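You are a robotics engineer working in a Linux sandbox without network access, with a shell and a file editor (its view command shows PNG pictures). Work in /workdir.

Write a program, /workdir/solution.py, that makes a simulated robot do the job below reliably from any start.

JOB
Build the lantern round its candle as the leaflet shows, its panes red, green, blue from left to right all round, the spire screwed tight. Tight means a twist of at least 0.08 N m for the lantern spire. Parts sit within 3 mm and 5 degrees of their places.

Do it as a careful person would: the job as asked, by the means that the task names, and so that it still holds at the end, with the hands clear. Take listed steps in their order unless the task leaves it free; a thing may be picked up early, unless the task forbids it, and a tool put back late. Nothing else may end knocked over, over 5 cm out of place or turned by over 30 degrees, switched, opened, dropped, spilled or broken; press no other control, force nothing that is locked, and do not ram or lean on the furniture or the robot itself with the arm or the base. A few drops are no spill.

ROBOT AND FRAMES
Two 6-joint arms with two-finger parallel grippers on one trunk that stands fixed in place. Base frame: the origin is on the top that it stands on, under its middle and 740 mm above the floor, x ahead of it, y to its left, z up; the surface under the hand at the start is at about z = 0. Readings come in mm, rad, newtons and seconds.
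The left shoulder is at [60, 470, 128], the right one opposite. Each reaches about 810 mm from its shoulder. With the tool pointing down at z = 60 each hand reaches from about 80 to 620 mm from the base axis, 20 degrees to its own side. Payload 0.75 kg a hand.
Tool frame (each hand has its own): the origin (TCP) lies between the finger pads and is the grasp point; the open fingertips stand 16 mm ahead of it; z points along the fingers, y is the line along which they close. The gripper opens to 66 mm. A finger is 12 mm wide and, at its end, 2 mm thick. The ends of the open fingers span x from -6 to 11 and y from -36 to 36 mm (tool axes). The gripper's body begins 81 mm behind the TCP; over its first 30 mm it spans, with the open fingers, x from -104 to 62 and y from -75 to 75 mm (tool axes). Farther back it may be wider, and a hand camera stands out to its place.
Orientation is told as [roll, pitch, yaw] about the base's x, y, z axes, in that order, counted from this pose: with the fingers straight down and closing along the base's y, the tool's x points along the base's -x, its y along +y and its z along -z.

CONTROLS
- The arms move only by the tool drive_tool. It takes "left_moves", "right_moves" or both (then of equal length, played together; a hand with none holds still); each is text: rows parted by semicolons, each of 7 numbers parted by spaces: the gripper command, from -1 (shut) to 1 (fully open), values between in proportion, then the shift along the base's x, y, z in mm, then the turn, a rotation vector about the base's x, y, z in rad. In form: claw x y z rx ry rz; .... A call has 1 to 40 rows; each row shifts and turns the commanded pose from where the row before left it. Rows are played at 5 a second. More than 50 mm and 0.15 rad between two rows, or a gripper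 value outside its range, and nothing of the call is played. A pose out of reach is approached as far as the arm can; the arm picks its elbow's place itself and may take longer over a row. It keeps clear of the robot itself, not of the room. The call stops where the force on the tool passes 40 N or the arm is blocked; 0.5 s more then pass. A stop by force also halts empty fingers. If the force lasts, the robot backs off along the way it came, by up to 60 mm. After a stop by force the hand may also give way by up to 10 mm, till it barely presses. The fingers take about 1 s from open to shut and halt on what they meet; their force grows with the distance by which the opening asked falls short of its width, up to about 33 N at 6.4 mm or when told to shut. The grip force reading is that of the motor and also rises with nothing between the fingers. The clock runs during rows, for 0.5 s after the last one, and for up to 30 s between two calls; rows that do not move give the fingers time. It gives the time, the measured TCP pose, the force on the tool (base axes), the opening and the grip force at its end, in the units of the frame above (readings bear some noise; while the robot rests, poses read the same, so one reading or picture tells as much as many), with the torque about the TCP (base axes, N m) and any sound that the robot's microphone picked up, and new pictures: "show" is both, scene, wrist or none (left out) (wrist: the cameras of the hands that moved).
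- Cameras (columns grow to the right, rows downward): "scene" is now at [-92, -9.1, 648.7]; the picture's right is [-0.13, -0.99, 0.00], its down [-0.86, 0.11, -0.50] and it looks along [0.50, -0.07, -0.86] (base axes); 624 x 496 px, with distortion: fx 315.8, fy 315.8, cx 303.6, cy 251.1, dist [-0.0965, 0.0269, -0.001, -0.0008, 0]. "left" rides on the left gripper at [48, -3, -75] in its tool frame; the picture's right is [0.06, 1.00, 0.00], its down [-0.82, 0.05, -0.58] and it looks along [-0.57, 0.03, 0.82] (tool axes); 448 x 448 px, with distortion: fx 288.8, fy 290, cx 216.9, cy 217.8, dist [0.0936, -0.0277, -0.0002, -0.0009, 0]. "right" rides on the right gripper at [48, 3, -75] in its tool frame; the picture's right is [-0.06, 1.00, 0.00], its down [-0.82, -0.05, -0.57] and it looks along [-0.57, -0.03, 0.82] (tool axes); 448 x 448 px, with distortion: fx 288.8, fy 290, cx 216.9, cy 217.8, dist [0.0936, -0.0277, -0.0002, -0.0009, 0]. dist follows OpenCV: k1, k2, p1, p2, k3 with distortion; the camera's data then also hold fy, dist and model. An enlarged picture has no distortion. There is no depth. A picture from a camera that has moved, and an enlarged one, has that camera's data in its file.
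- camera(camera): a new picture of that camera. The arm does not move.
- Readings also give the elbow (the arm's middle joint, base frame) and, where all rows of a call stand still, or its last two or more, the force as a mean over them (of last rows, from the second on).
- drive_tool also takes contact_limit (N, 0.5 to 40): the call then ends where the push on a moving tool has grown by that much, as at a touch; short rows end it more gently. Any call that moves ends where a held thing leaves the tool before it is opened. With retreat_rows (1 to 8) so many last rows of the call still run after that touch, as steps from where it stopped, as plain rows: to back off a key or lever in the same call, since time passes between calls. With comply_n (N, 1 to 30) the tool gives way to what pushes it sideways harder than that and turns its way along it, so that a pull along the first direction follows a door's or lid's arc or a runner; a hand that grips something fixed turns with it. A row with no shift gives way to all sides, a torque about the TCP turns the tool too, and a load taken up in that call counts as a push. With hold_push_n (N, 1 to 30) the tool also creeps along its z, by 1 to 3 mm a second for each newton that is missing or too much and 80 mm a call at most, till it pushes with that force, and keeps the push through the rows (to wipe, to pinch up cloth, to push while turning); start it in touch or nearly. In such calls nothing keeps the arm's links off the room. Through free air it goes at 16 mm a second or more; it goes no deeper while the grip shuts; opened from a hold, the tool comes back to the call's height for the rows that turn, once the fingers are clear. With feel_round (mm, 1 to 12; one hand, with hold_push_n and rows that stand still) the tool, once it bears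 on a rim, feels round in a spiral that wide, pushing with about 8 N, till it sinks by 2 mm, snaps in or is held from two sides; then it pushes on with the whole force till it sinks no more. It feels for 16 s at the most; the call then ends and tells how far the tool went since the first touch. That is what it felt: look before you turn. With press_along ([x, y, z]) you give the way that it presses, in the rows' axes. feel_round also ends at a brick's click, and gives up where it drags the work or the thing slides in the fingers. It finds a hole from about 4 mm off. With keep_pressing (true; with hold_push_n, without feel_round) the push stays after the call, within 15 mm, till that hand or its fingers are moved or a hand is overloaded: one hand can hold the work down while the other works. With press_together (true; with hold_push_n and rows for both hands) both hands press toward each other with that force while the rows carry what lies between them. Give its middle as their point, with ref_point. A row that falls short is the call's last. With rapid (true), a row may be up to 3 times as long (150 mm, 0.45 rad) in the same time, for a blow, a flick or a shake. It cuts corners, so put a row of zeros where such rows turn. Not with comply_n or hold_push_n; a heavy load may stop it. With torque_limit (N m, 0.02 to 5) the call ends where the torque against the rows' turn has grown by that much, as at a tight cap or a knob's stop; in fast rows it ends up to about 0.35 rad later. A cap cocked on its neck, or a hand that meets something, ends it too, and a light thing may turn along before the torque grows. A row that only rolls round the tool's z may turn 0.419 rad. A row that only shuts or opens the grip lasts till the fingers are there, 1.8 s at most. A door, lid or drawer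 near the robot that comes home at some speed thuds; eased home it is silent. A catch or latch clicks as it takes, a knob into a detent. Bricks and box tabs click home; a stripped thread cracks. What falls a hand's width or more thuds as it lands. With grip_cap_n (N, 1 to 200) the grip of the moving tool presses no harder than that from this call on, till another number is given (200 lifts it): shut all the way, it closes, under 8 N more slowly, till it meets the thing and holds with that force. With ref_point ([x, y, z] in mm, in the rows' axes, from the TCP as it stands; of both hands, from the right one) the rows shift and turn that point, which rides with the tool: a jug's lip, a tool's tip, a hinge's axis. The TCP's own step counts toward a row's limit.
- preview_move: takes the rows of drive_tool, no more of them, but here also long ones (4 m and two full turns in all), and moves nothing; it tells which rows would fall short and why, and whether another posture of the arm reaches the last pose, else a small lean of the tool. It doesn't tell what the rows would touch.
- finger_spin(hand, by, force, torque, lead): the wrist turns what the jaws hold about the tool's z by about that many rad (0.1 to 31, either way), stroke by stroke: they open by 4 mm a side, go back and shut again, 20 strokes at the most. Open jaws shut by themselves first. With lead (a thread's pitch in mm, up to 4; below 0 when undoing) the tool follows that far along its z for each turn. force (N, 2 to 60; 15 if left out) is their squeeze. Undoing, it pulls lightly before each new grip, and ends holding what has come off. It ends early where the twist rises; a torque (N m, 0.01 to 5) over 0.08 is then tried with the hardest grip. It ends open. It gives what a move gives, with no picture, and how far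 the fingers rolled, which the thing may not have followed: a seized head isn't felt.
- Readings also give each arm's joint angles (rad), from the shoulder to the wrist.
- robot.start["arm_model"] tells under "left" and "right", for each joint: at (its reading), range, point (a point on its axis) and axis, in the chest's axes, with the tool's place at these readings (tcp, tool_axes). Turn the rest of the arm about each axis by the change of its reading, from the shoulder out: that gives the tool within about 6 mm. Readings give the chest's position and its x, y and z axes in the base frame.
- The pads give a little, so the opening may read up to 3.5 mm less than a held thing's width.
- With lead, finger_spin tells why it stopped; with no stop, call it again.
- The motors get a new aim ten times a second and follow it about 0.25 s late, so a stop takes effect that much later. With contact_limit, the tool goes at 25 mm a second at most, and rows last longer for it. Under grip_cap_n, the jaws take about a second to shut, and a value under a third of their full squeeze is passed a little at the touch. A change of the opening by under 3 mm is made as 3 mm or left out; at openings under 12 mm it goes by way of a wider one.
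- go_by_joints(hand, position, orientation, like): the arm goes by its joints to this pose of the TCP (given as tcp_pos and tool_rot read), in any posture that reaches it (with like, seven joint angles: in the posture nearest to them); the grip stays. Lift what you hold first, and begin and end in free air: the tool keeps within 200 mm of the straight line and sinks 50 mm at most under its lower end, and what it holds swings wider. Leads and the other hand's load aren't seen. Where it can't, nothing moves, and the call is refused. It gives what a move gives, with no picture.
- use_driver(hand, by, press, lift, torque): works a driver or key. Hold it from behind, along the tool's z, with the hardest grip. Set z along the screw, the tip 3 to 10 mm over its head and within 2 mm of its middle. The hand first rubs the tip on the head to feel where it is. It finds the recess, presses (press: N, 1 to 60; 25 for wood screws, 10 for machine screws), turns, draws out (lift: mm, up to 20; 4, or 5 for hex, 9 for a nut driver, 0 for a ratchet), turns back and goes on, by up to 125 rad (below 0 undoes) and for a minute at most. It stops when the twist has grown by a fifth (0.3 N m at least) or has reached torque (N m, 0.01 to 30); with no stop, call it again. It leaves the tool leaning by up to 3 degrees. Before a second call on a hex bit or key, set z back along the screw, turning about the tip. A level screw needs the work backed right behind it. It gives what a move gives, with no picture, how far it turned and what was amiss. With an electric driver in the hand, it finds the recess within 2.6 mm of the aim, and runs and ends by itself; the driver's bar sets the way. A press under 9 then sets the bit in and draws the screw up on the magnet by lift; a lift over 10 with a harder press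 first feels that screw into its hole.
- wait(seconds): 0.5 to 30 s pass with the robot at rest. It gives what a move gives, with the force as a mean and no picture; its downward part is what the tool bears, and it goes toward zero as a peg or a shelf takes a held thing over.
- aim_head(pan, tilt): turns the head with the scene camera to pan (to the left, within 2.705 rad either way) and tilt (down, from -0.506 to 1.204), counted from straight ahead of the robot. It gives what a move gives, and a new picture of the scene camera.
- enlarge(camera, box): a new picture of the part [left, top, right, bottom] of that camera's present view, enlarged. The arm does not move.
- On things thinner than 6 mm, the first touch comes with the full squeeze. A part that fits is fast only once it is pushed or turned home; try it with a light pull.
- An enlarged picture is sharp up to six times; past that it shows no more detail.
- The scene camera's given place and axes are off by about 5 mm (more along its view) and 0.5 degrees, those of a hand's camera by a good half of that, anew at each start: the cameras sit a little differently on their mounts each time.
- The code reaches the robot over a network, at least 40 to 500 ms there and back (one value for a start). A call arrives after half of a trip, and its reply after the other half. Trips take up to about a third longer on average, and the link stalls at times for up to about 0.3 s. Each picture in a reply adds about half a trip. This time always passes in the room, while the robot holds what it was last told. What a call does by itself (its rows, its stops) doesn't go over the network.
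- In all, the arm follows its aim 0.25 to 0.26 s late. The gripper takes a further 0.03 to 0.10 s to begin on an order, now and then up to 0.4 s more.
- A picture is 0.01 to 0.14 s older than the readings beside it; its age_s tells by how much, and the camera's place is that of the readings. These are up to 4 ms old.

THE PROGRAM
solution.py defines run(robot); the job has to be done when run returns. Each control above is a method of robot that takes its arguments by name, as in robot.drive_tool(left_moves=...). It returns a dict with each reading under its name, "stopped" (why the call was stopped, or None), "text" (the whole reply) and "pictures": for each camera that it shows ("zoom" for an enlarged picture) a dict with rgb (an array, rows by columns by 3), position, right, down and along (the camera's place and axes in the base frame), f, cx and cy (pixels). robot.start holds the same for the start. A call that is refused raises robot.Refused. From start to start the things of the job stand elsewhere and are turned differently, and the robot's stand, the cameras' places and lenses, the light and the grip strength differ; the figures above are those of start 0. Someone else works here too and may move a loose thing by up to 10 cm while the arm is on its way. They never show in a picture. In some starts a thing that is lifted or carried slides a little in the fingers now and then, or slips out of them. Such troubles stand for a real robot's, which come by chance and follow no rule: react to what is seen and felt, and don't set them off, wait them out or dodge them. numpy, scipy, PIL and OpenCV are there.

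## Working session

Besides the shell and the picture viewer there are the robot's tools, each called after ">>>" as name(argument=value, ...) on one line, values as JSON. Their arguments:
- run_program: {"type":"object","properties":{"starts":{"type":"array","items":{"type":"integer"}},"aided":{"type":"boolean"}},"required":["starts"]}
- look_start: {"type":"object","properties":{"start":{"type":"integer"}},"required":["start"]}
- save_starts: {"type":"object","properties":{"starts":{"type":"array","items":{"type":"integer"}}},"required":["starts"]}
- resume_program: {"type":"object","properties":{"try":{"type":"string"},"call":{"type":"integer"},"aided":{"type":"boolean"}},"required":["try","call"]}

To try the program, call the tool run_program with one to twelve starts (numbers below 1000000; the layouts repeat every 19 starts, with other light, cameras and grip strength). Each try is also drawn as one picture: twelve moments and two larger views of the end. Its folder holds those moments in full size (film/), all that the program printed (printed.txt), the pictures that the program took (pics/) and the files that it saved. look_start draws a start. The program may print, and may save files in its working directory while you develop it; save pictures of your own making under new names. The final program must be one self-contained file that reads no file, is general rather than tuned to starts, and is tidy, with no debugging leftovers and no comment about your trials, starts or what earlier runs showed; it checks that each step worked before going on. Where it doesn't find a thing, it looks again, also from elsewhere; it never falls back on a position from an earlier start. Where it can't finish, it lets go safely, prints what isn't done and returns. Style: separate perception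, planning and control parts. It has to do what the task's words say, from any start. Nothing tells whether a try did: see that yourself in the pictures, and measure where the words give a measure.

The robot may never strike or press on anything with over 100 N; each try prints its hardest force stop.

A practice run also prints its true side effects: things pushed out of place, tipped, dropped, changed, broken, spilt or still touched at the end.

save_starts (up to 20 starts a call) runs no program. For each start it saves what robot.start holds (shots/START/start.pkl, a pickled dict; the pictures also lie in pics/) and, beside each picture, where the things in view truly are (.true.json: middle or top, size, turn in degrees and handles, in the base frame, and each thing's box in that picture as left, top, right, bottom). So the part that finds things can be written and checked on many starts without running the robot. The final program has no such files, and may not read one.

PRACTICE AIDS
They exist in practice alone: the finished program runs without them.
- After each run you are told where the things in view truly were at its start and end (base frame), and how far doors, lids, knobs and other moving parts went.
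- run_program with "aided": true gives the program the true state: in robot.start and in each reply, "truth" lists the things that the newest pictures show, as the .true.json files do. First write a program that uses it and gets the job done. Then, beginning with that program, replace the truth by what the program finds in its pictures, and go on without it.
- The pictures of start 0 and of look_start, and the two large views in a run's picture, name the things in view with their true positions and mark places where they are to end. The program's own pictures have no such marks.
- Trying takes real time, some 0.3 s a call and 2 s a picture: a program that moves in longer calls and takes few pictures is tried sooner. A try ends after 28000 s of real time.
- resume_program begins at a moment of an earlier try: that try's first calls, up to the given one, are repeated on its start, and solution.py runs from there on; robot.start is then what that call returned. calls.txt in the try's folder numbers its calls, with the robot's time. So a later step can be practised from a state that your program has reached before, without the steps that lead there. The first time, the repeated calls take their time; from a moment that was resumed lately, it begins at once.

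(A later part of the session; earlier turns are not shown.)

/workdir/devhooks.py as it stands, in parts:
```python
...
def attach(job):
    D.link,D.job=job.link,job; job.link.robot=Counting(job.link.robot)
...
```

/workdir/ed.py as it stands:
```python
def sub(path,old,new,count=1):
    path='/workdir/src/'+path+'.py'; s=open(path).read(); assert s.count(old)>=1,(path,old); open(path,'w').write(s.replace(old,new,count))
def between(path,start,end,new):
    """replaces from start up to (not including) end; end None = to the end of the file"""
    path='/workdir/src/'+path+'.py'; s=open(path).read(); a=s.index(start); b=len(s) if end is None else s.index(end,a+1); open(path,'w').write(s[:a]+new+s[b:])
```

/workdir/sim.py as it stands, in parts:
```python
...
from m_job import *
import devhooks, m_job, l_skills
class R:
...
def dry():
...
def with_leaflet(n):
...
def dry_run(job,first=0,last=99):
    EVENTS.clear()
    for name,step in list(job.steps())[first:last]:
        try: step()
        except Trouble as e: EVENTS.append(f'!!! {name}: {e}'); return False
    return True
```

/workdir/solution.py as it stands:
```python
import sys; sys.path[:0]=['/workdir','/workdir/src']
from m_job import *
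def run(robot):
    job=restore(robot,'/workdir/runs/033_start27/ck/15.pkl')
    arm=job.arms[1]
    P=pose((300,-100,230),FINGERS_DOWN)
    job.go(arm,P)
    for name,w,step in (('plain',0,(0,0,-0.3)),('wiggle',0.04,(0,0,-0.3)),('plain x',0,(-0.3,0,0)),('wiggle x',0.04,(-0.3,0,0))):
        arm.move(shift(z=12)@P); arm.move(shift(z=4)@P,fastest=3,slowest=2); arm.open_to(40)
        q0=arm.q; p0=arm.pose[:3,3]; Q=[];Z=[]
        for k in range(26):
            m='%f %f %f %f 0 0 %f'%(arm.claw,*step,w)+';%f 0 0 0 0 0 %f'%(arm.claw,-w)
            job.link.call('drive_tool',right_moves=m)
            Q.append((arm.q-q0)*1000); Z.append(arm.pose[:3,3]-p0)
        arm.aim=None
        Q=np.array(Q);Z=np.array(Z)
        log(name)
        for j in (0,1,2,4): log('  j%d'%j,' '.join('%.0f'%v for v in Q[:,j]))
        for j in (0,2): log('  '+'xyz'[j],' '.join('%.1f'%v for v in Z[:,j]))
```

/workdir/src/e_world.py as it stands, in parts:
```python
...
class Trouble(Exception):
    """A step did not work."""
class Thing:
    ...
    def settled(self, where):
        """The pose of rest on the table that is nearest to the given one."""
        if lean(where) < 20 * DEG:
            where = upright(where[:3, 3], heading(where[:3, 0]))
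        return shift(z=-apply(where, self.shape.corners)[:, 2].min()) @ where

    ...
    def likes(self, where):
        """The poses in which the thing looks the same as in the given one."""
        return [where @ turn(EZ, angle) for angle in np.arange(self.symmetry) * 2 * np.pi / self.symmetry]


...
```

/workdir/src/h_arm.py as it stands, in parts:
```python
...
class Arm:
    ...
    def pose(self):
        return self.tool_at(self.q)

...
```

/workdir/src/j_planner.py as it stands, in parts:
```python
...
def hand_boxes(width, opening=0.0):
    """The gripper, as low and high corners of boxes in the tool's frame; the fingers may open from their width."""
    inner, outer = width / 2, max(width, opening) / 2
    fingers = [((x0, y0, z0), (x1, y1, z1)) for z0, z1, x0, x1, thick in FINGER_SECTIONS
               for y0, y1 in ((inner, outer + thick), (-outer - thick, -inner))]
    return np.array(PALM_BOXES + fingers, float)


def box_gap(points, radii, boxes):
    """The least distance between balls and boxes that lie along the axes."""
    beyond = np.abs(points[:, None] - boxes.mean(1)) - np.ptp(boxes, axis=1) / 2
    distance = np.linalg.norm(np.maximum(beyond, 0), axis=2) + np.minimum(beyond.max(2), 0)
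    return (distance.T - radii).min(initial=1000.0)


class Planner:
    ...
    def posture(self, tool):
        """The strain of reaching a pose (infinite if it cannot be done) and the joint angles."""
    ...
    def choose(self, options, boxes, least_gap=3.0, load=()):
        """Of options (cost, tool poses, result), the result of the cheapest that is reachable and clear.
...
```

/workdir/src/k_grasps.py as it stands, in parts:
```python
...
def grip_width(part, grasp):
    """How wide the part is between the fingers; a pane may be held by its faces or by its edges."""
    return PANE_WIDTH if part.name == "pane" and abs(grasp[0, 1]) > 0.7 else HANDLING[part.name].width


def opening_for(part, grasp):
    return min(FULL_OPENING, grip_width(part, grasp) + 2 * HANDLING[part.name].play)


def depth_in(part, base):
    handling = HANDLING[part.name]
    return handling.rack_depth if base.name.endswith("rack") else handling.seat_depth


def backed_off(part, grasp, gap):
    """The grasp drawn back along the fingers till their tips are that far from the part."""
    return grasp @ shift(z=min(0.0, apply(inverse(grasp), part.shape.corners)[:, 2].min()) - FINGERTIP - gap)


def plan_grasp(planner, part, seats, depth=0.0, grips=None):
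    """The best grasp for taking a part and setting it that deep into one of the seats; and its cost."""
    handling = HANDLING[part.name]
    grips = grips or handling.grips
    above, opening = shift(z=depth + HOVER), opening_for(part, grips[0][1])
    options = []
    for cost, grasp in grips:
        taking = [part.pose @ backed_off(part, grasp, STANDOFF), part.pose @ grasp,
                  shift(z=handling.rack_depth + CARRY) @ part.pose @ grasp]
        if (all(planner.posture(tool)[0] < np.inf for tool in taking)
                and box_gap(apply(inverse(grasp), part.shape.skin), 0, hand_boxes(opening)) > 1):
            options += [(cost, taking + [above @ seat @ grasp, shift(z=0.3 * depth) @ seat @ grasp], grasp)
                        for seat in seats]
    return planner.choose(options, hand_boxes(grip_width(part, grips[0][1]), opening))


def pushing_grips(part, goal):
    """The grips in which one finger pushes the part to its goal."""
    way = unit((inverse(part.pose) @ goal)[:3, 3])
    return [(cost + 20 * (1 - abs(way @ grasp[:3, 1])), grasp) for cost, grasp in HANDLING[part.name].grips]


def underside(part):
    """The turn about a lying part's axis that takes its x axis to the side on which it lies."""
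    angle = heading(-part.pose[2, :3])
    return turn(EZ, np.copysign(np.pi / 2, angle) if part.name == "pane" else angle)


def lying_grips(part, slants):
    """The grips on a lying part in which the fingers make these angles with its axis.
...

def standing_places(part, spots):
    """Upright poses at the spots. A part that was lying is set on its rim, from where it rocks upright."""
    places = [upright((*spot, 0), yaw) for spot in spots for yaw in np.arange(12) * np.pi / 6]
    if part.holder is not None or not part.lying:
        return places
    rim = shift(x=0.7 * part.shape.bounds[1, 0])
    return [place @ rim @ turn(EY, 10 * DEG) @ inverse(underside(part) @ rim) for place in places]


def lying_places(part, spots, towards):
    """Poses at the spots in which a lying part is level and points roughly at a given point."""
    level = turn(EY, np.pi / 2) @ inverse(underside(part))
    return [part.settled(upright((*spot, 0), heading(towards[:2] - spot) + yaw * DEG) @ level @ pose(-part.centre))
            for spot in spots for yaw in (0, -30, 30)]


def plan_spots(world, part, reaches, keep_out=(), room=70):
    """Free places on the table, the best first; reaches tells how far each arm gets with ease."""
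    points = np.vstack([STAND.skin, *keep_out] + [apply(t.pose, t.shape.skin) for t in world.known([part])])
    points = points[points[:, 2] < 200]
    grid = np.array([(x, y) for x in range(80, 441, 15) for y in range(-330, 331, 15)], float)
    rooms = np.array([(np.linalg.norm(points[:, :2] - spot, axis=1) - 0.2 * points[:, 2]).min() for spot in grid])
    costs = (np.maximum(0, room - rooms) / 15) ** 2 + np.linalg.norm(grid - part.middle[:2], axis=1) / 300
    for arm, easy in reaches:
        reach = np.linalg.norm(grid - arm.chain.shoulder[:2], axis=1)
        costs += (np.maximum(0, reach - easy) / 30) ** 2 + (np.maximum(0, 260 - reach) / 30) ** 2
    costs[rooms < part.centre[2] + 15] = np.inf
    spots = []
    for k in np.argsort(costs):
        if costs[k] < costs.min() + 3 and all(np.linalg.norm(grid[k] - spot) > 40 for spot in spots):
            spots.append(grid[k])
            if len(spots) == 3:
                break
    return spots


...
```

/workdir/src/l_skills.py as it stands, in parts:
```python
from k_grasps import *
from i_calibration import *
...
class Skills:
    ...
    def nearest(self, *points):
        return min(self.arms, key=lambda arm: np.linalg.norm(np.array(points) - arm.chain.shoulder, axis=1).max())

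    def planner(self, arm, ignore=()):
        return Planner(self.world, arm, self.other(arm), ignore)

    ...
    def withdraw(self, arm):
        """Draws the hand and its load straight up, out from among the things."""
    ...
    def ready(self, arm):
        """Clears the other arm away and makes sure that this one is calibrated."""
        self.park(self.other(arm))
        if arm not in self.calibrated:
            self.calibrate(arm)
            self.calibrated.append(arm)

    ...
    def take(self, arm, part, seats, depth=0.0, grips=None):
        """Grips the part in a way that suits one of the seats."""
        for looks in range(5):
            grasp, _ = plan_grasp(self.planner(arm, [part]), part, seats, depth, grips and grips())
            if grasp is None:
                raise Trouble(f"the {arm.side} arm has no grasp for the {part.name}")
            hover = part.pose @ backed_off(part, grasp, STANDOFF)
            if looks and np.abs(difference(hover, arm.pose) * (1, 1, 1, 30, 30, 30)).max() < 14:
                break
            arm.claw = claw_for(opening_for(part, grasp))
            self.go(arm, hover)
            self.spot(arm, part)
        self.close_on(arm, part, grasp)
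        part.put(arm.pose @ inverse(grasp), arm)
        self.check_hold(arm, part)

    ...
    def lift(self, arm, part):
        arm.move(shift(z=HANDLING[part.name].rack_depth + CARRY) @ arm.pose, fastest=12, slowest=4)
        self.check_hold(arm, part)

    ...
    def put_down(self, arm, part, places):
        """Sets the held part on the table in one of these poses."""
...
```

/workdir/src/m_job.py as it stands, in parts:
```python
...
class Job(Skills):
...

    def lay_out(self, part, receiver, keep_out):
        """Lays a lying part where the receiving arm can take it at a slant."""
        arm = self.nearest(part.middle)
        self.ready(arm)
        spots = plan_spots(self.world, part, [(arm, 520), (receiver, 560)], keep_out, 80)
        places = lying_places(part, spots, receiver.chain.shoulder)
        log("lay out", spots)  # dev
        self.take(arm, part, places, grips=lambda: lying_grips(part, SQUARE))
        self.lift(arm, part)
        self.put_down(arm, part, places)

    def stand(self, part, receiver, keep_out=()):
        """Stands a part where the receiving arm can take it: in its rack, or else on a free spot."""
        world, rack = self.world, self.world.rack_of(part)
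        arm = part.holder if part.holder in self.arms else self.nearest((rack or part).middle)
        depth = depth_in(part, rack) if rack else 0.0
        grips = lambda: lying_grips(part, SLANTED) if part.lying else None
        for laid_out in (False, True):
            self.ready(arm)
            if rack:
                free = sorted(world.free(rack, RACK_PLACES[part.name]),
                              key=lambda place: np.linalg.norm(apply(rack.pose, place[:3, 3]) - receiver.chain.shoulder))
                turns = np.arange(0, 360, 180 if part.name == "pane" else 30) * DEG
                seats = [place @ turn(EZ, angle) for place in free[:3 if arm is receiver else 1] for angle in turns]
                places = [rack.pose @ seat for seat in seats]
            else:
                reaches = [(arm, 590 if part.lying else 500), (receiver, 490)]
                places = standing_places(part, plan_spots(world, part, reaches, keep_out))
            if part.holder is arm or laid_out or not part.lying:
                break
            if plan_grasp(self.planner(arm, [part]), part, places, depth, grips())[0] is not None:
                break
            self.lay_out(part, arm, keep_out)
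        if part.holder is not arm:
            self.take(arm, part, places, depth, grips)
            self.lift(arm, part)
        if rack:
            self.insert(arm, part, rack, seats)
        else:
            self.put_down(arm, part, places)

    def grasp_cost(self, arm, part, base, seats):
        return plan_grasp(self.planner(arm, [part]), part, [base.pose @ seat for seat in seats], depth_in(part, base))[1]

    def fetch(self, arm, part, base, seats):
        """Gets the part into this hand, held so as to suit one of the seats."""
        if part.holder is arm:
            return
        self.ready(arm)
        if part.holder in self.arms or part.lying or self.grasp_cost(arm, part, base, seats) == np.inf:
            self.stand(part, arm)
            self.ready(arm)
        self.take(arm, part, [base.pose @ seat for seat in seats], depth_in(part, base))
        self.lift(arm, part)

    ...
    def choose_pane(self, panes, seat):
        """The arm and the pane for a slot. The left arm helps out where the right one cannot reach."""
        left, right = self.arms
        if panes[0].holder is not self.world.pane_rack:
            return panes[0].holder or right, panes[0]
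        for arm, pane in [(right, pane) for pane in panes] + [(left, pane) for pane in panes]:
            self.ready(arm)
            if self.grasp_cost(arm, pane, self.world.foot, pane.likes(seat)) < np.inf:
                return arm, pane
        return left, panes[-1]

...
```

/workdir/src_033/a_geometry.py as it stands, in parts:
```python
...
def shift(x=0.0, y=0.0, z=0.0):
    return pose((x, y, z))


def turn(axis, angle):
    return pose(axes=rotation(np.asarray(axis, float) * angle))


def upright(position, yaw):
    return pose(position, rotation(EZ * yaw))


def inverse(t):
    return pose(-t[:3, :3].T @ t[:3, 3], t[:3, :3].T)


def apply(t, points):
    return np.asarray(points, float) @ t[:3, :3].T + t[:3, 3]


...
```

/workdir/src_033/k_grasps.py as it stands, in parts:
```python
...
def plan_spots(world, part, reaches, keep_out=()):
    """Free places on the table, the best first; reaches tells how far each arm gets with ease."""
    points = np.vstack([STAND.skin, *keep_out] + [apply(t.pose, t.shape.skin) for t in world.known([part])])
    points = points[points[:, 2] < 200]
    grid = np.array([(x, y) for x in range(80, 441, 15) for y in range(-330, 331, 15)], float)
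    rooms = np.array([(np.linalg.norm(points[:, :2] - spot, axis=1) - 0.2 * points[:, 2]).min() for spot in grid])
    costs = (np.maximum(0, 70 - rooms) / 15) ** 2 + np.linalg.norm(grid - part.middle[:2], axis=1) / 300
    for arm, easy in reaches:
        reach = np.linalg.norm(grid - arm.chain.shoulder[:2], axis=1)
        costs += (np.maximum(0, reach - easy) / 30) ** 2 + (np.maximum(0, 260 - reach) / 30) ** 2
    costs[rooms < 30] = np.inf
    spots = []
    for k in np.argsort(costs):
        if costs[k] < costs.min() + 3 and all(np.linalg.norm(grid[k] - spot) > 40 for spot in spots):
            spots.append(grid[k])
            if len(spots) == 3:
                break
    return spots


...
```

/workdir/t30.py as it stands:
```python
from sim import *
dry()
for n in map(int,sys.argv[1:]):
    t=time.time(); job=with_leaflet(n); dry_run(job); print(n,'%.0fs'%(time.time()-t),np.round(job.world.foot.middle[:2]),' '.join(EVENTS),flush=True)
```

View /workdir/view/a.png

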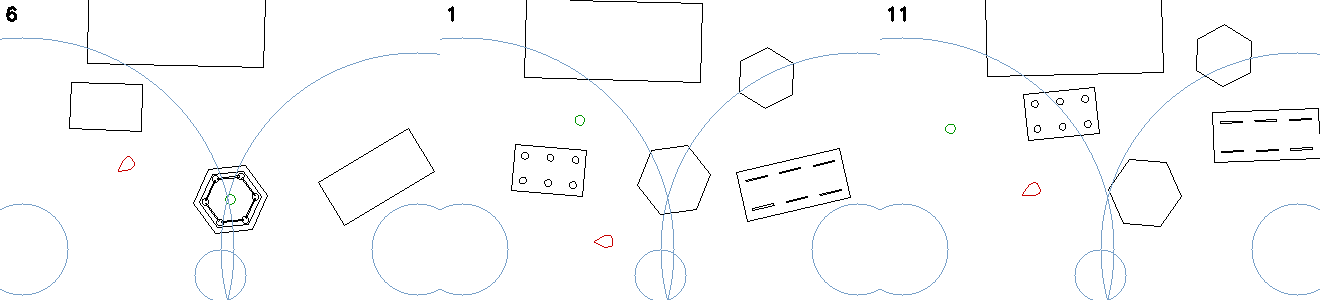

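```bash
cd /workdir && python - <<'E'
from ed import *
between('k_grasps','def plan_grasp','def pushing_grips','''def plan_transfer(planner, part, starts, seats, depth, grips):
    """The best start and grasp for taking a part and setting it that deep into one of the seats; and their cost."""
    above, lifted = shift(z=depth + HOVER), shift(z=HANDLING[part.name].rack_depth + CARRY)
    width, opening = grip_width(part, grips[0][1]), opening_for(part, grips[0][1])
    options = []
    for cost, grasp in grips:
        back = backed_off(part, grasp, STANDOFF)
        takings = [(start, [start @ back, start @ grasp, lifted @ start @ grasp]) for start in starts]
        takings = [(start, tools) for start, tools in takings if all(planner.posture(tool)[0] < np.inf for tool in tools)]
        if takings and box_gap(apply(inverse(grasp), part.shape.skin), 0, hand_boxes(opening)) > 1:
            settings = [[above @ seat @ grasp, shift(z=0.3 * depth) @ seat @ grasp] for seat in seats]
            options += [(cost, tools + setting, (start, grasp)) for start, tools in takings for setting in settings]
    best, cost = planner.choose(options, hand_boxes(width, opening))
    return (*(best or (None, None)), cost)


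def plan_grasp(planner, part, seats, depth=0.0, grips=None):
    """The best grasp for taking a part from where it is, or None."""
    return plan_transfer(planner, part, [part.pose], seats, depth, grips or HANDLING[part.name].grips)[1]


''')
between('k_grasps','def lying_places','def plan_spots','''def lying_places(part, spots):
    """Poses at the spots in which a lying part is level, with the same side down."""
    level = turn(EY, np.pi / 2) @ inverse(underside(part)) @ pose(-part.centre)
    return [part.settled(upright((*spot, 0), yaw) @ level) for spot in spots for yaw in np.arange(12) * np.pi / 6]


''')
sub('l_skills','grasp, _ = plan_grasp(','grasp = plan_grasp(')
sub('m_job','grasp, _ = plan_grasp(','grasp = plan_grasp(')
between('m_job','    def lay_out','    def stand','''    def lay_out(self, part, receiver, seats, depth, keep_out):
        """Lays a lying part so that the receiving arm can take it at a slant and stand it in one of the seats."""
        arm = self.nearest(part.middle)
        spots = plan_spots(self.world, part, [(arm, 520), (receiver, 520)], keep_out)
        place, _, _ = plan_transfer(self.planner(receiver, [part]), part, lying_places(part, spots), seats, depth,
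                                    lying_grips(part, SLANTED))
        if place is None:
            raise Trouble(f"there is no room to turn the {part.name}")
        self.ready(arm)
        log("lay out", place[:3, 3])  # dev
        self.take(arm, part, [place], grips=lambda: lying_grips(part, SQUARE))
        self.lift(arm, part)
        self.put_down(arm, part, [place])

''')
sub('m_job','places, depth, grips())[0] is not None:','places, depth, grips()) is not None:')
sub('m_job','self.lay_out(part, arm, keep_out)','self.lay_out(part, arm, places, depth, keep_out)')
sub('m_job','''    def grasp_cost(self, arm, part, base, seats):
        return plan_grasp(self.planner(arm, [part]), part, [base.pose @ seat for seat in seats], depth_in(part, base))[1]
''','''    def can_fit(self, arm, part, base, seats):
        places = [base.pose @ seat for seat in seats]
        return plan_grasp(self.planner(arm, [part]), part, places, depth_in(part, base)) is not None
''')
sub('m_job','self.grasp_cost(arm, part, base, seats) == np.inf','not self.can_fit(arm, part, base, seats)')
sub('m_job','self.grasp_cost(arm, pane, self.world.foot, pane.likes(seat)) < np.inf','self.can_fit(arm, pane, self.world.foot, pane.likes(seat))')
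sub('k_grasps','''keep_out=(), room=70):''','''keep_out=()):''')
sub('k_grasps','np.maximum(0, room - rooms)','np.maximum(0, 70 - rooms)')
E
(python t30.py 2 6 12 10 17 > /tmp/a.txt 2>&1 & python t30.py 1 9 11 13 5 > /tmp/b.txt 2>&1; wait); cat /tmp/a.txt /tmp/b.txt
```

```text
2 38s [165.  50.] l:foot0 l:cand0 l:post0 l:post0 l:post0 l:post0 l:post0 l:post0 r:pane8 r:pane0 r:pane8 r:pane8 r:pane0 l:pane32 r:pane32 r:roof12 l:spir28 l:spir0
6 40s [180. -25.] r:foot0 l:cand0 l:post20 l:post10 l:post10 l:post0 l:post0 l:post0 r:pane0 r:pane0 r:pane8 r:pane8 r:pane8 r:pane0 r:roof0 l:spir0 l:spir35 r:spir0
12 45s [165.  50.] l:foot0 l:cand0 l:post0 l:post0 l:post0 l:post0 l:post0 l:post0 l:pane24 r:pane16 r:pane8 r:pane0 r:pane8 r:pane24 r:roof12 l:spir0 l:spir35 l:spir0
10 37s [165.  15.] l:cand0 l:foot0 l:cand0 l:post10 l:post0 l:post0 l:post0 l:post0 l:post0 r:pane0 r:pane8 l:pane24 r:pane8 r:pane8 r:pane0 r:roof12 l:spir28 l:spir0
17 38s [165.  10.] l:foot0 r:cand0 l:post10 l:post0 l:post0 l:post0 l:post0 l:post0 r:pane8 r:pane0 r:pane0 r:pane0 r:pane8 r:pane0 l:pane32 r:roof12 l:spir35 l:spir0
1 41s [185. -25.] l:spir15 l:spir35 r:foot0 l:cand0 l:post20 l:post10 l:post10 l:post0 l:post0 l:post0 r:pane0 r:pane8 r:pane0 r:pane8 r:pane0 r:pane0 r:roof0 r:spir0
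9 48s [165.  20.] l:cand0 l:foot0 l:cand0 l:post0 l:post0 l:post0 l:post0 l:post0 l:post0 r:pane0 r:pane8 l:pane16 r:pane8 r:pane8 r:pane0 r:roof12 l:spir42 l:spir0
11 43s [175. -25.] l:spir0 l:spir35 r:foot0 l:cand0 l:post20 l:post10 l:post10 l:post20 l:post10 l:post0 r:pane8 r:pane0 r:pane0 r:pane0 r:pane0 r:pane8 r:roof0 r:spir0
13 44s [215.  -5.] l:foot0 r:cand0 l:post10 l:post10 l:post0 l:post0 l:post0 l:post0 r:pane8 r:pane8 r:pane0 r:pane0 r:pane8 r:pane16 r:roof12 l:spir0 l:spir35 r:spir0
5 42s [260. -30.] l:foot0 r:cand12 l:post20 l:post20 l:post10 l:post10 l:post0 l:post0 r:pane8 r:pane0 r:pane0 r:pane0 r:pane8 r:pane8 r:roof0 l:spir42 r:spir0
```

```bash
cd /workdir
cat > stub.py <<'E'
import sys; sys.path[:0]=['/workdir','/workdir/src']
from m_job import *
def run(robot):
    job=Job(robot); attach(job); job.run()
E
cp stub.py solution.py
```

```text
(no output)
```

>>> run_program(starts=[50,47,49,37])

```text
start 50: the program ran to its end; ended at 811 s after 443 calls; force stops 0; side effects: none; picture: runs/038_start50/film.png
truly, at the start (base frame, mm): lantern foot middle [165.0, 101.0, 17.0], turned -20.0 degrees; candle stub middle [334.0, 156.0, 30.0], turned -86.0 degrees; lantern post middle [388.0, 477.0, 66.0], turned -31.0 degrees; lantern post middle [357.0, 425.0, 66.0], turned -31.0 degrees; lantern post middle [327.0, 373.0, 66.0], turned -31.0 degrees; lantern post middle [439.0, 446.0, 66.0], turned -31.0 degrees; lantern post middle [409.0, 394.0, 66.0], turned -31.0 degrees; lantern post middle [378.0, 343.0, 66.0], turned -31.0 degrees; red pane middle [234.0, -148.0, 57.0], turned -103.0 degrees; green pane middle [284.0, -243.0, 57.0], turned -103.0 degrees; blue pane middle [252.0, -68.0, 57.0], turned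 -103.0 degrees; red pane middle [320.0, -83.0, 57.0], turned -103.0 degrees; green pane middle [216.0, -228.0, 57.0], turned -103.0 degrees; blue pane middle [302.0, -163.0, 57.0], turned -103.0 degrees; lantern roof middle [489.0, -120.0, 40.0], turned -96.0 degrees; lantern spire middle [23.0, 184.0, 14.0], turned 90.0 degrees
truly, at the end (base frame, mm): lantern foot middle [171.0, 66.0, 17.0], turned -19.0 degrees; candle stub middle [171.0, 66.0, 46.0], turned -76.0 degrees; lantern post middle [191.0, 123.0, 73.0], turned -170.0 degrees; lantern post middle [230.0, 77.0, 73.0], turned -110.0 degrees; lantern post middle [210.0, 21.0, 73.0], turned -49.0 degrees; lantern post middle [132.0, 112.0, 73.0], turned -110.0 degrees; lantern post middle [112.0, 55.0, 73.0], turned -170.0 degrees; lantern post middle [151.0, 10.0, 73.0], turned -110.0 degrees; red pane middle [131.0, 33.0, 80.0], turned -50.0 degrees; red pane middle [210.0, 100.0, 80.0], turned -50.0 degrees; green pane middle [162.0, 117.0, 80.0], turned -170.0 degrees; blue pane middle [122.0, 84.0, 80.0], turned -110.0 degrees; lantern roof middle [171.0, 66.0, 160.0], turned -82.0 degrees; lantern spire middle [171.0, 66.0, 212.0], turned -148.0 degrees; post block middle [383.0, 410.0, 13.0], turned -121.0 degrees; pane block middle [268.0, -156.0, 14.0], turned -103.0 degrees
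The lantern is built.

start 47: the program ran to its end; ended at 601 s after 312 calls; force stops 0; side effects: none; picture: runs/038_start47/film.png
truly, at the start (base frame, mm): lantern foot middle [322.0, 57.0, 17.0], turned -174.0 degrees; candle stub middle [89.0, 75.0, 30.0], turned -100.0 degrees; lantern post middle [192.0, 336.0, 66.0], turned 31.0 degrees; lantern post middle [222.0, 285.0, 66.0], turned 31.0 degrees; lantern post middle [253.0, 233.0, 66.0], turned 31.0 degrees; lantern post middle [243.0, 367.0, 66.0], turned 31.0 degrees; lantern post middle [274.0, 315.0, 66.0], turned 31.0 degrees; lantern post middle [305.0, 264.0, 66.0], turned 31.0 degrees; red pane middle [188.0, -206.0, 57.0], turned -89.0 degrees; green pane middle [260.0, -286.0, 57.0], turned -89.0 degrees; blue pane middle [186.0, -124.0, 57.0], turned -89.0 degrees; red pane middle [256.0, -123.0, 57.0], turned -89.0 degrees; green pane middle [190.0, -288.0, 57.0], turned -89.0 degrees; blue pane middle [258.0, -205.0, 57.0], turned -89.0 degrees; lantern roof middle [411.0, -207.0, 40.0], turned 68.0 degrees; lantern spire middle [97.0, 268.0, 14.0], turned 161.0 degrees
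truly, at the end (base frame, mm): lantern foot middle [165.0, 26.0, 17.0], turned -164.0 degrees; candle stub middle [165.0, 27.0, 46.0], turned -113.0 degrees; lantern post middle [206.0, 70.0, 73.0], turned 46.0 degrees; lantern post middle [123.0, -17.0, 73.0], turned -14.0 degrees; lantern post middle [181.0, -31.0, 73.0], turned -73.0 degrees; lantern post middle [148.0, 84.0, 73.0], turned -13.0 degrees; lantern post middle [107.0, 41.0, 73.0], turned -73.0 degrees; lantern post middle [223.0, 12.0, 73.0], turned -14.0 degrees; red pane middle [215.0, 41.0, 80.0], turned -73.0 degrees; green pane middle [188.0, -207.0, 57.0], turned -89.0 degrees; blue pane middle [187.0, -124.0, 57.0], turned -89.0 degrees; red pane middle [257.0, -123.0, 57.0], turned -89.0 degrees; green pane middle [190.0, -288.0, 57.0], turned -89.0 degrees; blue pane middle [259.0, -205.0, 57.0], turned -89.0 degrees; lantern roof middle [411.0, -207.0, 40.0], turned 68.0 degrees; lantern spire middle [97.0, 268.0, 14.0], turned 161.0 degrees
Trouble: the left arm has no grasp for the pane.
Trouble: the left arm has no grasp for the pane.
Trouble: the left arm has no grasp for the pane.
Trouble: the left arm has no grasp for the pane.
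Trouble: the left arm has no grasp for the pane.
Not done: slide in pane 2 (green); slide in pane 3 (blue); slide in pane 4 (red); slide in pane 5 (green); slide in pane 6 (blue); put the roof on; screw the spire tight; centre the roof

start 49: the program ran to its end; ended at 378 s after 202 calls; force stops 0; side effects: none; picture: runs/038_start49/film.png
truly, at the start (base frame, mm): lantern foot middle [195.0, -107.0, 17.0], turned -5.0 degrees; candle stub middle [348.0, 355.0, 30.0], turned -104.0 degrees; lantern post middle [348.0, 149.0, 66.0], turned 5.0 degrees; lantern post middle [353.0, 89.0, 66.0], turned 5.0 degrees; lantern post middle [359.0, 29.0, 66.0], turned 5.0 degrees; lantern post middle [407.0, 155.0, 66.0], turned 5.0 degrees; lantern post middle [413.0, 95.0, 66.0], turned 5.0 degrees; lantern post middle [419.0, 35.0, 66.0], turned 5.0 degrees; red pane middle [297.0, -398.0, 57.0], turned -88.0 degrees; green pane middle [370.0, -477.0, 57.0], turned -88.0 degrees; blue pane middle [294.0, -316.0, 57.0], turned -88.0 degrees; red pane middle [364.0, -313.0, 57.0], turned -88.0 degrees; green pane middle [300.0, -480.0, 57.0], turned -88.0 degrees; blue pane middle [367.0, -395.0, 57.0], turned -88.0 degrees; lantern roof middle [522.0, -295.0, 40.0], turned -152.0 degrees; lantern spire middle [193.0, 103.0, 14.0], turned -53.0 degrees
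truly, at the end (base frame, mm): lantern foot middle [169.0, -31.0, 17.0], turned 6.0 degrees; candle stub middle [169.0, -30.0, 46.0], turned -127.0 degrees; lantern post middle [348.0, 148.0, 66.0], turned -1.0 degrees; lantern post middle [224.0, -55.0, 73.0], turned -24.0 degrees; lantern post middle [175.0, -91.0, 73.0], turned 36.0 degrees; lantern post middle [407.0, 155.0, 66.0], turned 5.0 degrees; lantern post middle [413.0, 95.0, 66.0], turned 5.0 degrees; lantern post middle [419.0, 35.0, 66.0], turned 5.0 degrees; red pane middle [297.0, -398.0, 57.0], turned -88.0 degrees; green pane middle [370.0, -477.0, 57.0], turned -88.0 degrees; blue pane middle [294.0, -316.0, 57.0], turned -88.0 degrees; red pane middle [364.0, -313.0, 57.0], turned -88.0 degrees; green pane middle [300.0, -480.0, 57.0], turned -88.0 degrees; blue pane middle [367.0, -395.0, 57.0], turned -88.0 degrees; lantern roof middle [522.0, -295.0, 40.0], turned -152.0 degrees; lantern spire middle [354.0, -79.0, 21.0], turned 152.0 degrees
Trouble: the foot is not where it was.
Trouble: the left arm was held up (stopped in row 7 (left hand): the held thing left the tool; the commanded pose is now the measured one).
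Trouble: the post is not where it was.
Trouble: the post is not where it was.
Trouble: the post is not where it was.
Trouble: the post is not where it was.
Not done: set post 3 in its socket; set post 4 in its socket; set post 5 in its socket; set post 6 in its socket; slide in pane 1 (red); slide in pane 2 (green); slide in pane 3 (blue); slide in pane 4 (red); slide in pane 5 (green); slide in pane 6 (blue); put the roof on; screw the spire tight; centre the roof

start 37: the program ran to its end; ended at 852 s after 409 calls; force stops 0; side effects: none; picture: runs/038_start37/film.png
truly, at the start (base frame, mm): lantern foot middle [324.0, 76.0, 17.0], turned -106.0 degrees; candle stub middle [99.0, 285.0, 30.0], turned 98.0 degrees; lantern post middle [347.0, 453.0, 66.0], turned 15.0 degrees; lantern post middle [362.0, 395.0, 66.0], turned 15.0 degrees; lantern post middle [377.0, 337.0, 66.0], turned 15.0 degrees; lantern post middle [405.0, 469.0, 66.0], turned 15.0 degrees; lantern post middle [420.0, 410.0, 66.0], turned 15.0 degrees; lantern post middle [435.0, 352.0, 66.0], turned 15.0 degrees; red pane middle [227.0, -214.0, 57.0], turned -98.0 degrees; green pane middle [284.0, -305.0, 57.0], turned -98.0 degrees; blue pane middle [239.0, -133.0, 57.0], turned -98.0 degrees; red pane middle [308.0, -143.0, 57.0], turned -98.0 degrees; green pane middle [215.0, -295.0, 57.0], turned -98.0 degrees; blue pane middle [296.0, -224.0, 57.0], turned -98.0 degrees; lantern roof middle [545.0, -31.0, 40.0], turned 46.0 degrees; lantern spire middle [32.0, 262.0, 14.0], turned -170.0 degrees
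truly, at the end (base frame, mm): lantern foot middle [167.0, 10.0, 17.0], turned -95.0 degrees; lantern post middle [202.0, 59.0, 73.0], turned 54.0 degrees; lantern post middle [132.0, -39.0, 73.0], turned -126.0 degrees; lantern post middle [192.0, -44.0, 73.0], turned -66.0 degrees; lantern post middle [142.0, 65.0, 73.0], turned -126.0 degrees; lantern post middle [107.0, 16.0, 73.0], turned -66.0 degrees; lantern post middle [227.0, 4.0, 73.0], turned -6.0 degrees; green pane middle [172.0, 62.0, 80.0], turned 174.0 degrees; red pane middle [120.0, -11.0, 80.0], turned -66.0 degrees; blue pane middle [125.0, 40.0, 80.0], turned 54.0 degrees; lantern roof middle [167.0, 10.0, 160.0], turned 83.0 degrees; lantern spire middle [167.0, 10.0, 212.0], turned 135.0 degrees; post block middle [391.0, 403.0, 13.0], turned -75.0 degrees; pane block middle [262.0, -219.0, 14.0], turned -98.0 degrees; leaflet middle [585.0, 338.0, 133.0], turned -89.0 degrees
The lantern is built.
```

```bash
cd /workdir; python lg.py 38 | grep -v ': p$' | cut -c1-600
```

```text
##### 038_start37
0s c0 find the parts:
24s c21 bring the foot within reach of both hands: cal0.77
345s c165 pane 1 (red): cal1.30 #51:pane rack 0.76[-3, -12, -1, 0, 2, 0] #52:held pane 0.89[0, 1, -8, -1, -1, 0] p p
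426s c199 pane 2 (green): p p
464s c216 pane 3 (blue): p p
504s c233 pane 4 (red): p p
576s c268 pane 6 (blue): p p
611s c285 put the roof on: #81:roof 0.84[2, -16, -3, -1, 0, 0] p
648s c305 screw the spire tight: #91:roof 0.94[2, 8, -1, 0, 0, 0] p (lifted 5.78 followed True) s3.71 s3.01 s2.67 s2.16 s1.78 s1.31 s0.95 (finger_spin 2.01 3 None)
839s c403 centre the roof: #112:foot 0.90[5, 10, -1, 0, -1, 0] #113:roof 0.93[-2, -8, 1, -1, 0, 1] (roof error [ 0.    0.75  0.05 -0.34 -0.09 -1.07])
##### 038_start47
0s c0 find the parts:
12s c13 bring the foot within reach of both hands: cal1.22
334s c174 pane 1 (red): cal1.30 p p
413s c207 pane 2 (green): p <<c228 TROUBLE the left arm has no grasp for the pane>> p <<c249 TROUBLE the left arm has no grasp for the pane>> p <<c270 TROUBLE the left arm has no grasp for the pane>> #69:pane rack 0.62 p <<c291 TROUBLE the left arm has no grasp for the pane>> p <<c312 TROUBLE the left arm has no grasp for the pane>>
##### 038_start49
0s c0 find the parts:
16s c17 bring the foot within reach of both hands: cal1.00 cal1.29 #17:foot 0.88[-9, -4, 1, 0, 0, 0] <<c79 TROUBLE the foot is not where it was>> #18:search foot 0 0.99 [0.87
206s c94 set the candle in its cup: #21:candle 0.95[-6, 8, 0, 0, 0, 0] p
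294s c149 set post 3: <<c155 STOPPED drive_tool stopped in row 7 (left hand): the held thing left the tool; the command>> <<c155 TROUBLE the left arm was held up (stopped in row 7 (left hand): the held thing left the to>> #37:search post 0 0.31 [0.46 #38:search post 1 0.29 [0.46 #39:search post 2 0.28 [0.46 #40:search post 0 0.27 [0.47 #41:search post 1 0.35 [0.47 #42:search post 2 0.28 [0.47 <<c169 TROUBLE the post is not where it was>> #43:search post 0 0.32 [0.38 #44:search post 1 0.38 [0.38 #45:search post 2 0.28 [0.38 #46:search post 0 0.36 [0.48 #47:search post 1 0.19 [0.48 #48:search po
##### 038_start50
0s c0 find the parts:
12s c13 bring the foot within reach of both hands: cal1.59
81s c36 set the candle in its cup: #10:candle 1.00[0, -8, -2, 0, 0, 0] p
287s c159 pane 1 (red): cal0.68 #47:held pane 0.90[7, -8, 4, -2, -2, 0] #48:foot 0.94[-1, -9, 0, 0, 0, 0] p p
368s c194 pane 2 (green): p #55:pane 0.56 #56:pane rack 0.68 #57:held pane 0.87[-10, -2, 4, 0, 2, 0] p p
437s c232 pane 3 (blue): p p
475s c252 pane 4 (red): p p
504s c269 pane 5 (green): p p
535s c287 pane 6 (blue): p p
591s c321 screw the spire tight: #85:spire 0.91[-1, -10, 1, -2, 0, 0] p (lifted 3.66 followed False) p (lifted 6.93 followed True) s3.71 s3.22 s2.78 s2.25 s1.78 s1.37 s0.86 (finger_spin 2.32 3 None)
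800s c437 centre the roof: #119:roof 0.93[1, 10, 1, 0, 0, 1] (roof error [ 0.03  1.92  0.33 -0.95 -0.12 -2.41])
```

```bash
cd /workdir
sed -n '/bring the foot/,/set the candle/p' runs/038_start49/log.txt | cut -c1-170 | tail -14; sed -n '/set post 3/,/TROUBLE/p' runs/038_start49/log.txt | cut -c1-200; echo; sed -n '/pane 2/,/TROUBLE/p' runs/038_start47/log.txt | cut -c1-170; grep site runs/038_start47/log.txt; grep -A3 dragged runs/038_start47/log.txt | cut -c1-170
```

```text
 170.0 c77 [17] foot sup 0.88 n 476 [-8.72 -3.58  0.86  0.09 -0.36 -0.09]
 172.9 c78 at foot [ 0.24  0.41  1.65  0.08 -0.01 -0.08] tilt 0.41
 174.5 c79 width 0.00
 174.5 c79 TROUBLE the foot is not where it was
 185.6 c85 [18] search foot 0 0.99 [0.87 0.22 0.26 0.2  0.46] sup 0.99 n 1027 
 185.6 c85 found foot [ 116.05 -142.39   17.99] 0.39
 185.6 c85 site [165. -25.   0.] foot [ 115.94 -142.35   16.5 ]
 195.4 c88 [19] foot sup 0.90 n 477 [-5.48  6.04  1.11 -0.1  -0.16  0.77]
 198.1 c89 at foot [ 0.89  0.47  0.42 -0.17 -0.03 -0.48] tilt 0.32
 199.5 c90 width 30.80
 203.5 c91 dragged [-3.3  -1.53 -7.32 -1.    0.28  0.23] [ -4.1 -11.8  -6.1] 30.20
 206.2 c94 [20] foot sup 0.91 n 388 [-1.31  1.2   1.26 -0.13 -0.16 10.01]
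 206.2 c94 CHECKPOINT 1 call 94
 206.2 c94 == set the candle in its cup
 293.6 c149 == set post 3 in its socket
 297.8 c152 [36] post sup 0.86 n 222 [-0.5   0.18  0.3   0.03 -0.03  0.49]
 300.9 c153 at post [-0.63 -0.05  0.77 -0.36 -0.17 -0.12] tilt 10.37
 302.3 c154 width 14.60
 302.3 c155 STOPPED drive_tool stopped in row 7 (left hand): the held thing left the tool; the commanded pose is now the measured one
 305.0 c155 TROUBLE the left arm was held up (stopped in row 7 (left hand): the held thing left the tool; the commanded pose is now the measured one)

 413.0 c207 == slide in pane 2 (green)
 425.2 c212 [54] pane rack sup 0.86 n 1087 [-0.4  -0.35  1.38  0.16  0.13 -0.04]
 429.1 c213 at pane [-0.41  0.43 -0.02 -0.08 -0.36 -0.02] tilt 0.84
 430.6 c214 width 1.70
 436.7 c218 [55] held pane sup 0.99 n 230 [ 0.04 -1.    0.91 -0.24 -0.09 -0.18]
 436.7 c219 [56] pane rack sup 0.89 n 285 [ 1.01 -0.4  -0.87  0.11 -1.31 -0.05]
 440.1 c220   over [-0.71  0.34 27.45]
 442.3 c221   lower 11 [ 0.01 -0.2  11.36] [1.4 0.6 2.5]
 442.3 c222 [57] held pane sup 0.99 n 228 [-0.1   0.   -0.34 -0.07  0.08  0.23]
 442.3 c222   seen [-0.35 -0.13 11.02]
 444.9 c223   lower -1.00 [-0.34  0.07  0.16] [-1.4  1.3  8.4]
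 448.5 c226 [58] pane sup 0.93 n 195 [-0.17  0.66 -0.05 -0.15  0.16 -0.21]
 448.5 c226   seated [-0.17  0.66 -0.05]
 454.2 c228 TROUBLE the left arm has no grasp for the pane
  12.2 c13 site [165.  25.   0.] foot [321.41  59.89  16.5 ]
 114.1 c46 dragged [ 1.49  1.74 -7.65  0.83  0.07  0.15] [ 2.8 -4.8 -4.9] 30.00
 117.3 c49 [12] foot sup 0.91 n 411 [ 0.4  -1.34 -0.04 -0.1  -0.05 10.18]
 117.3 c49 CHECKPOINT 1 call 49
 117.3 c49 == set the candle in its cup
```

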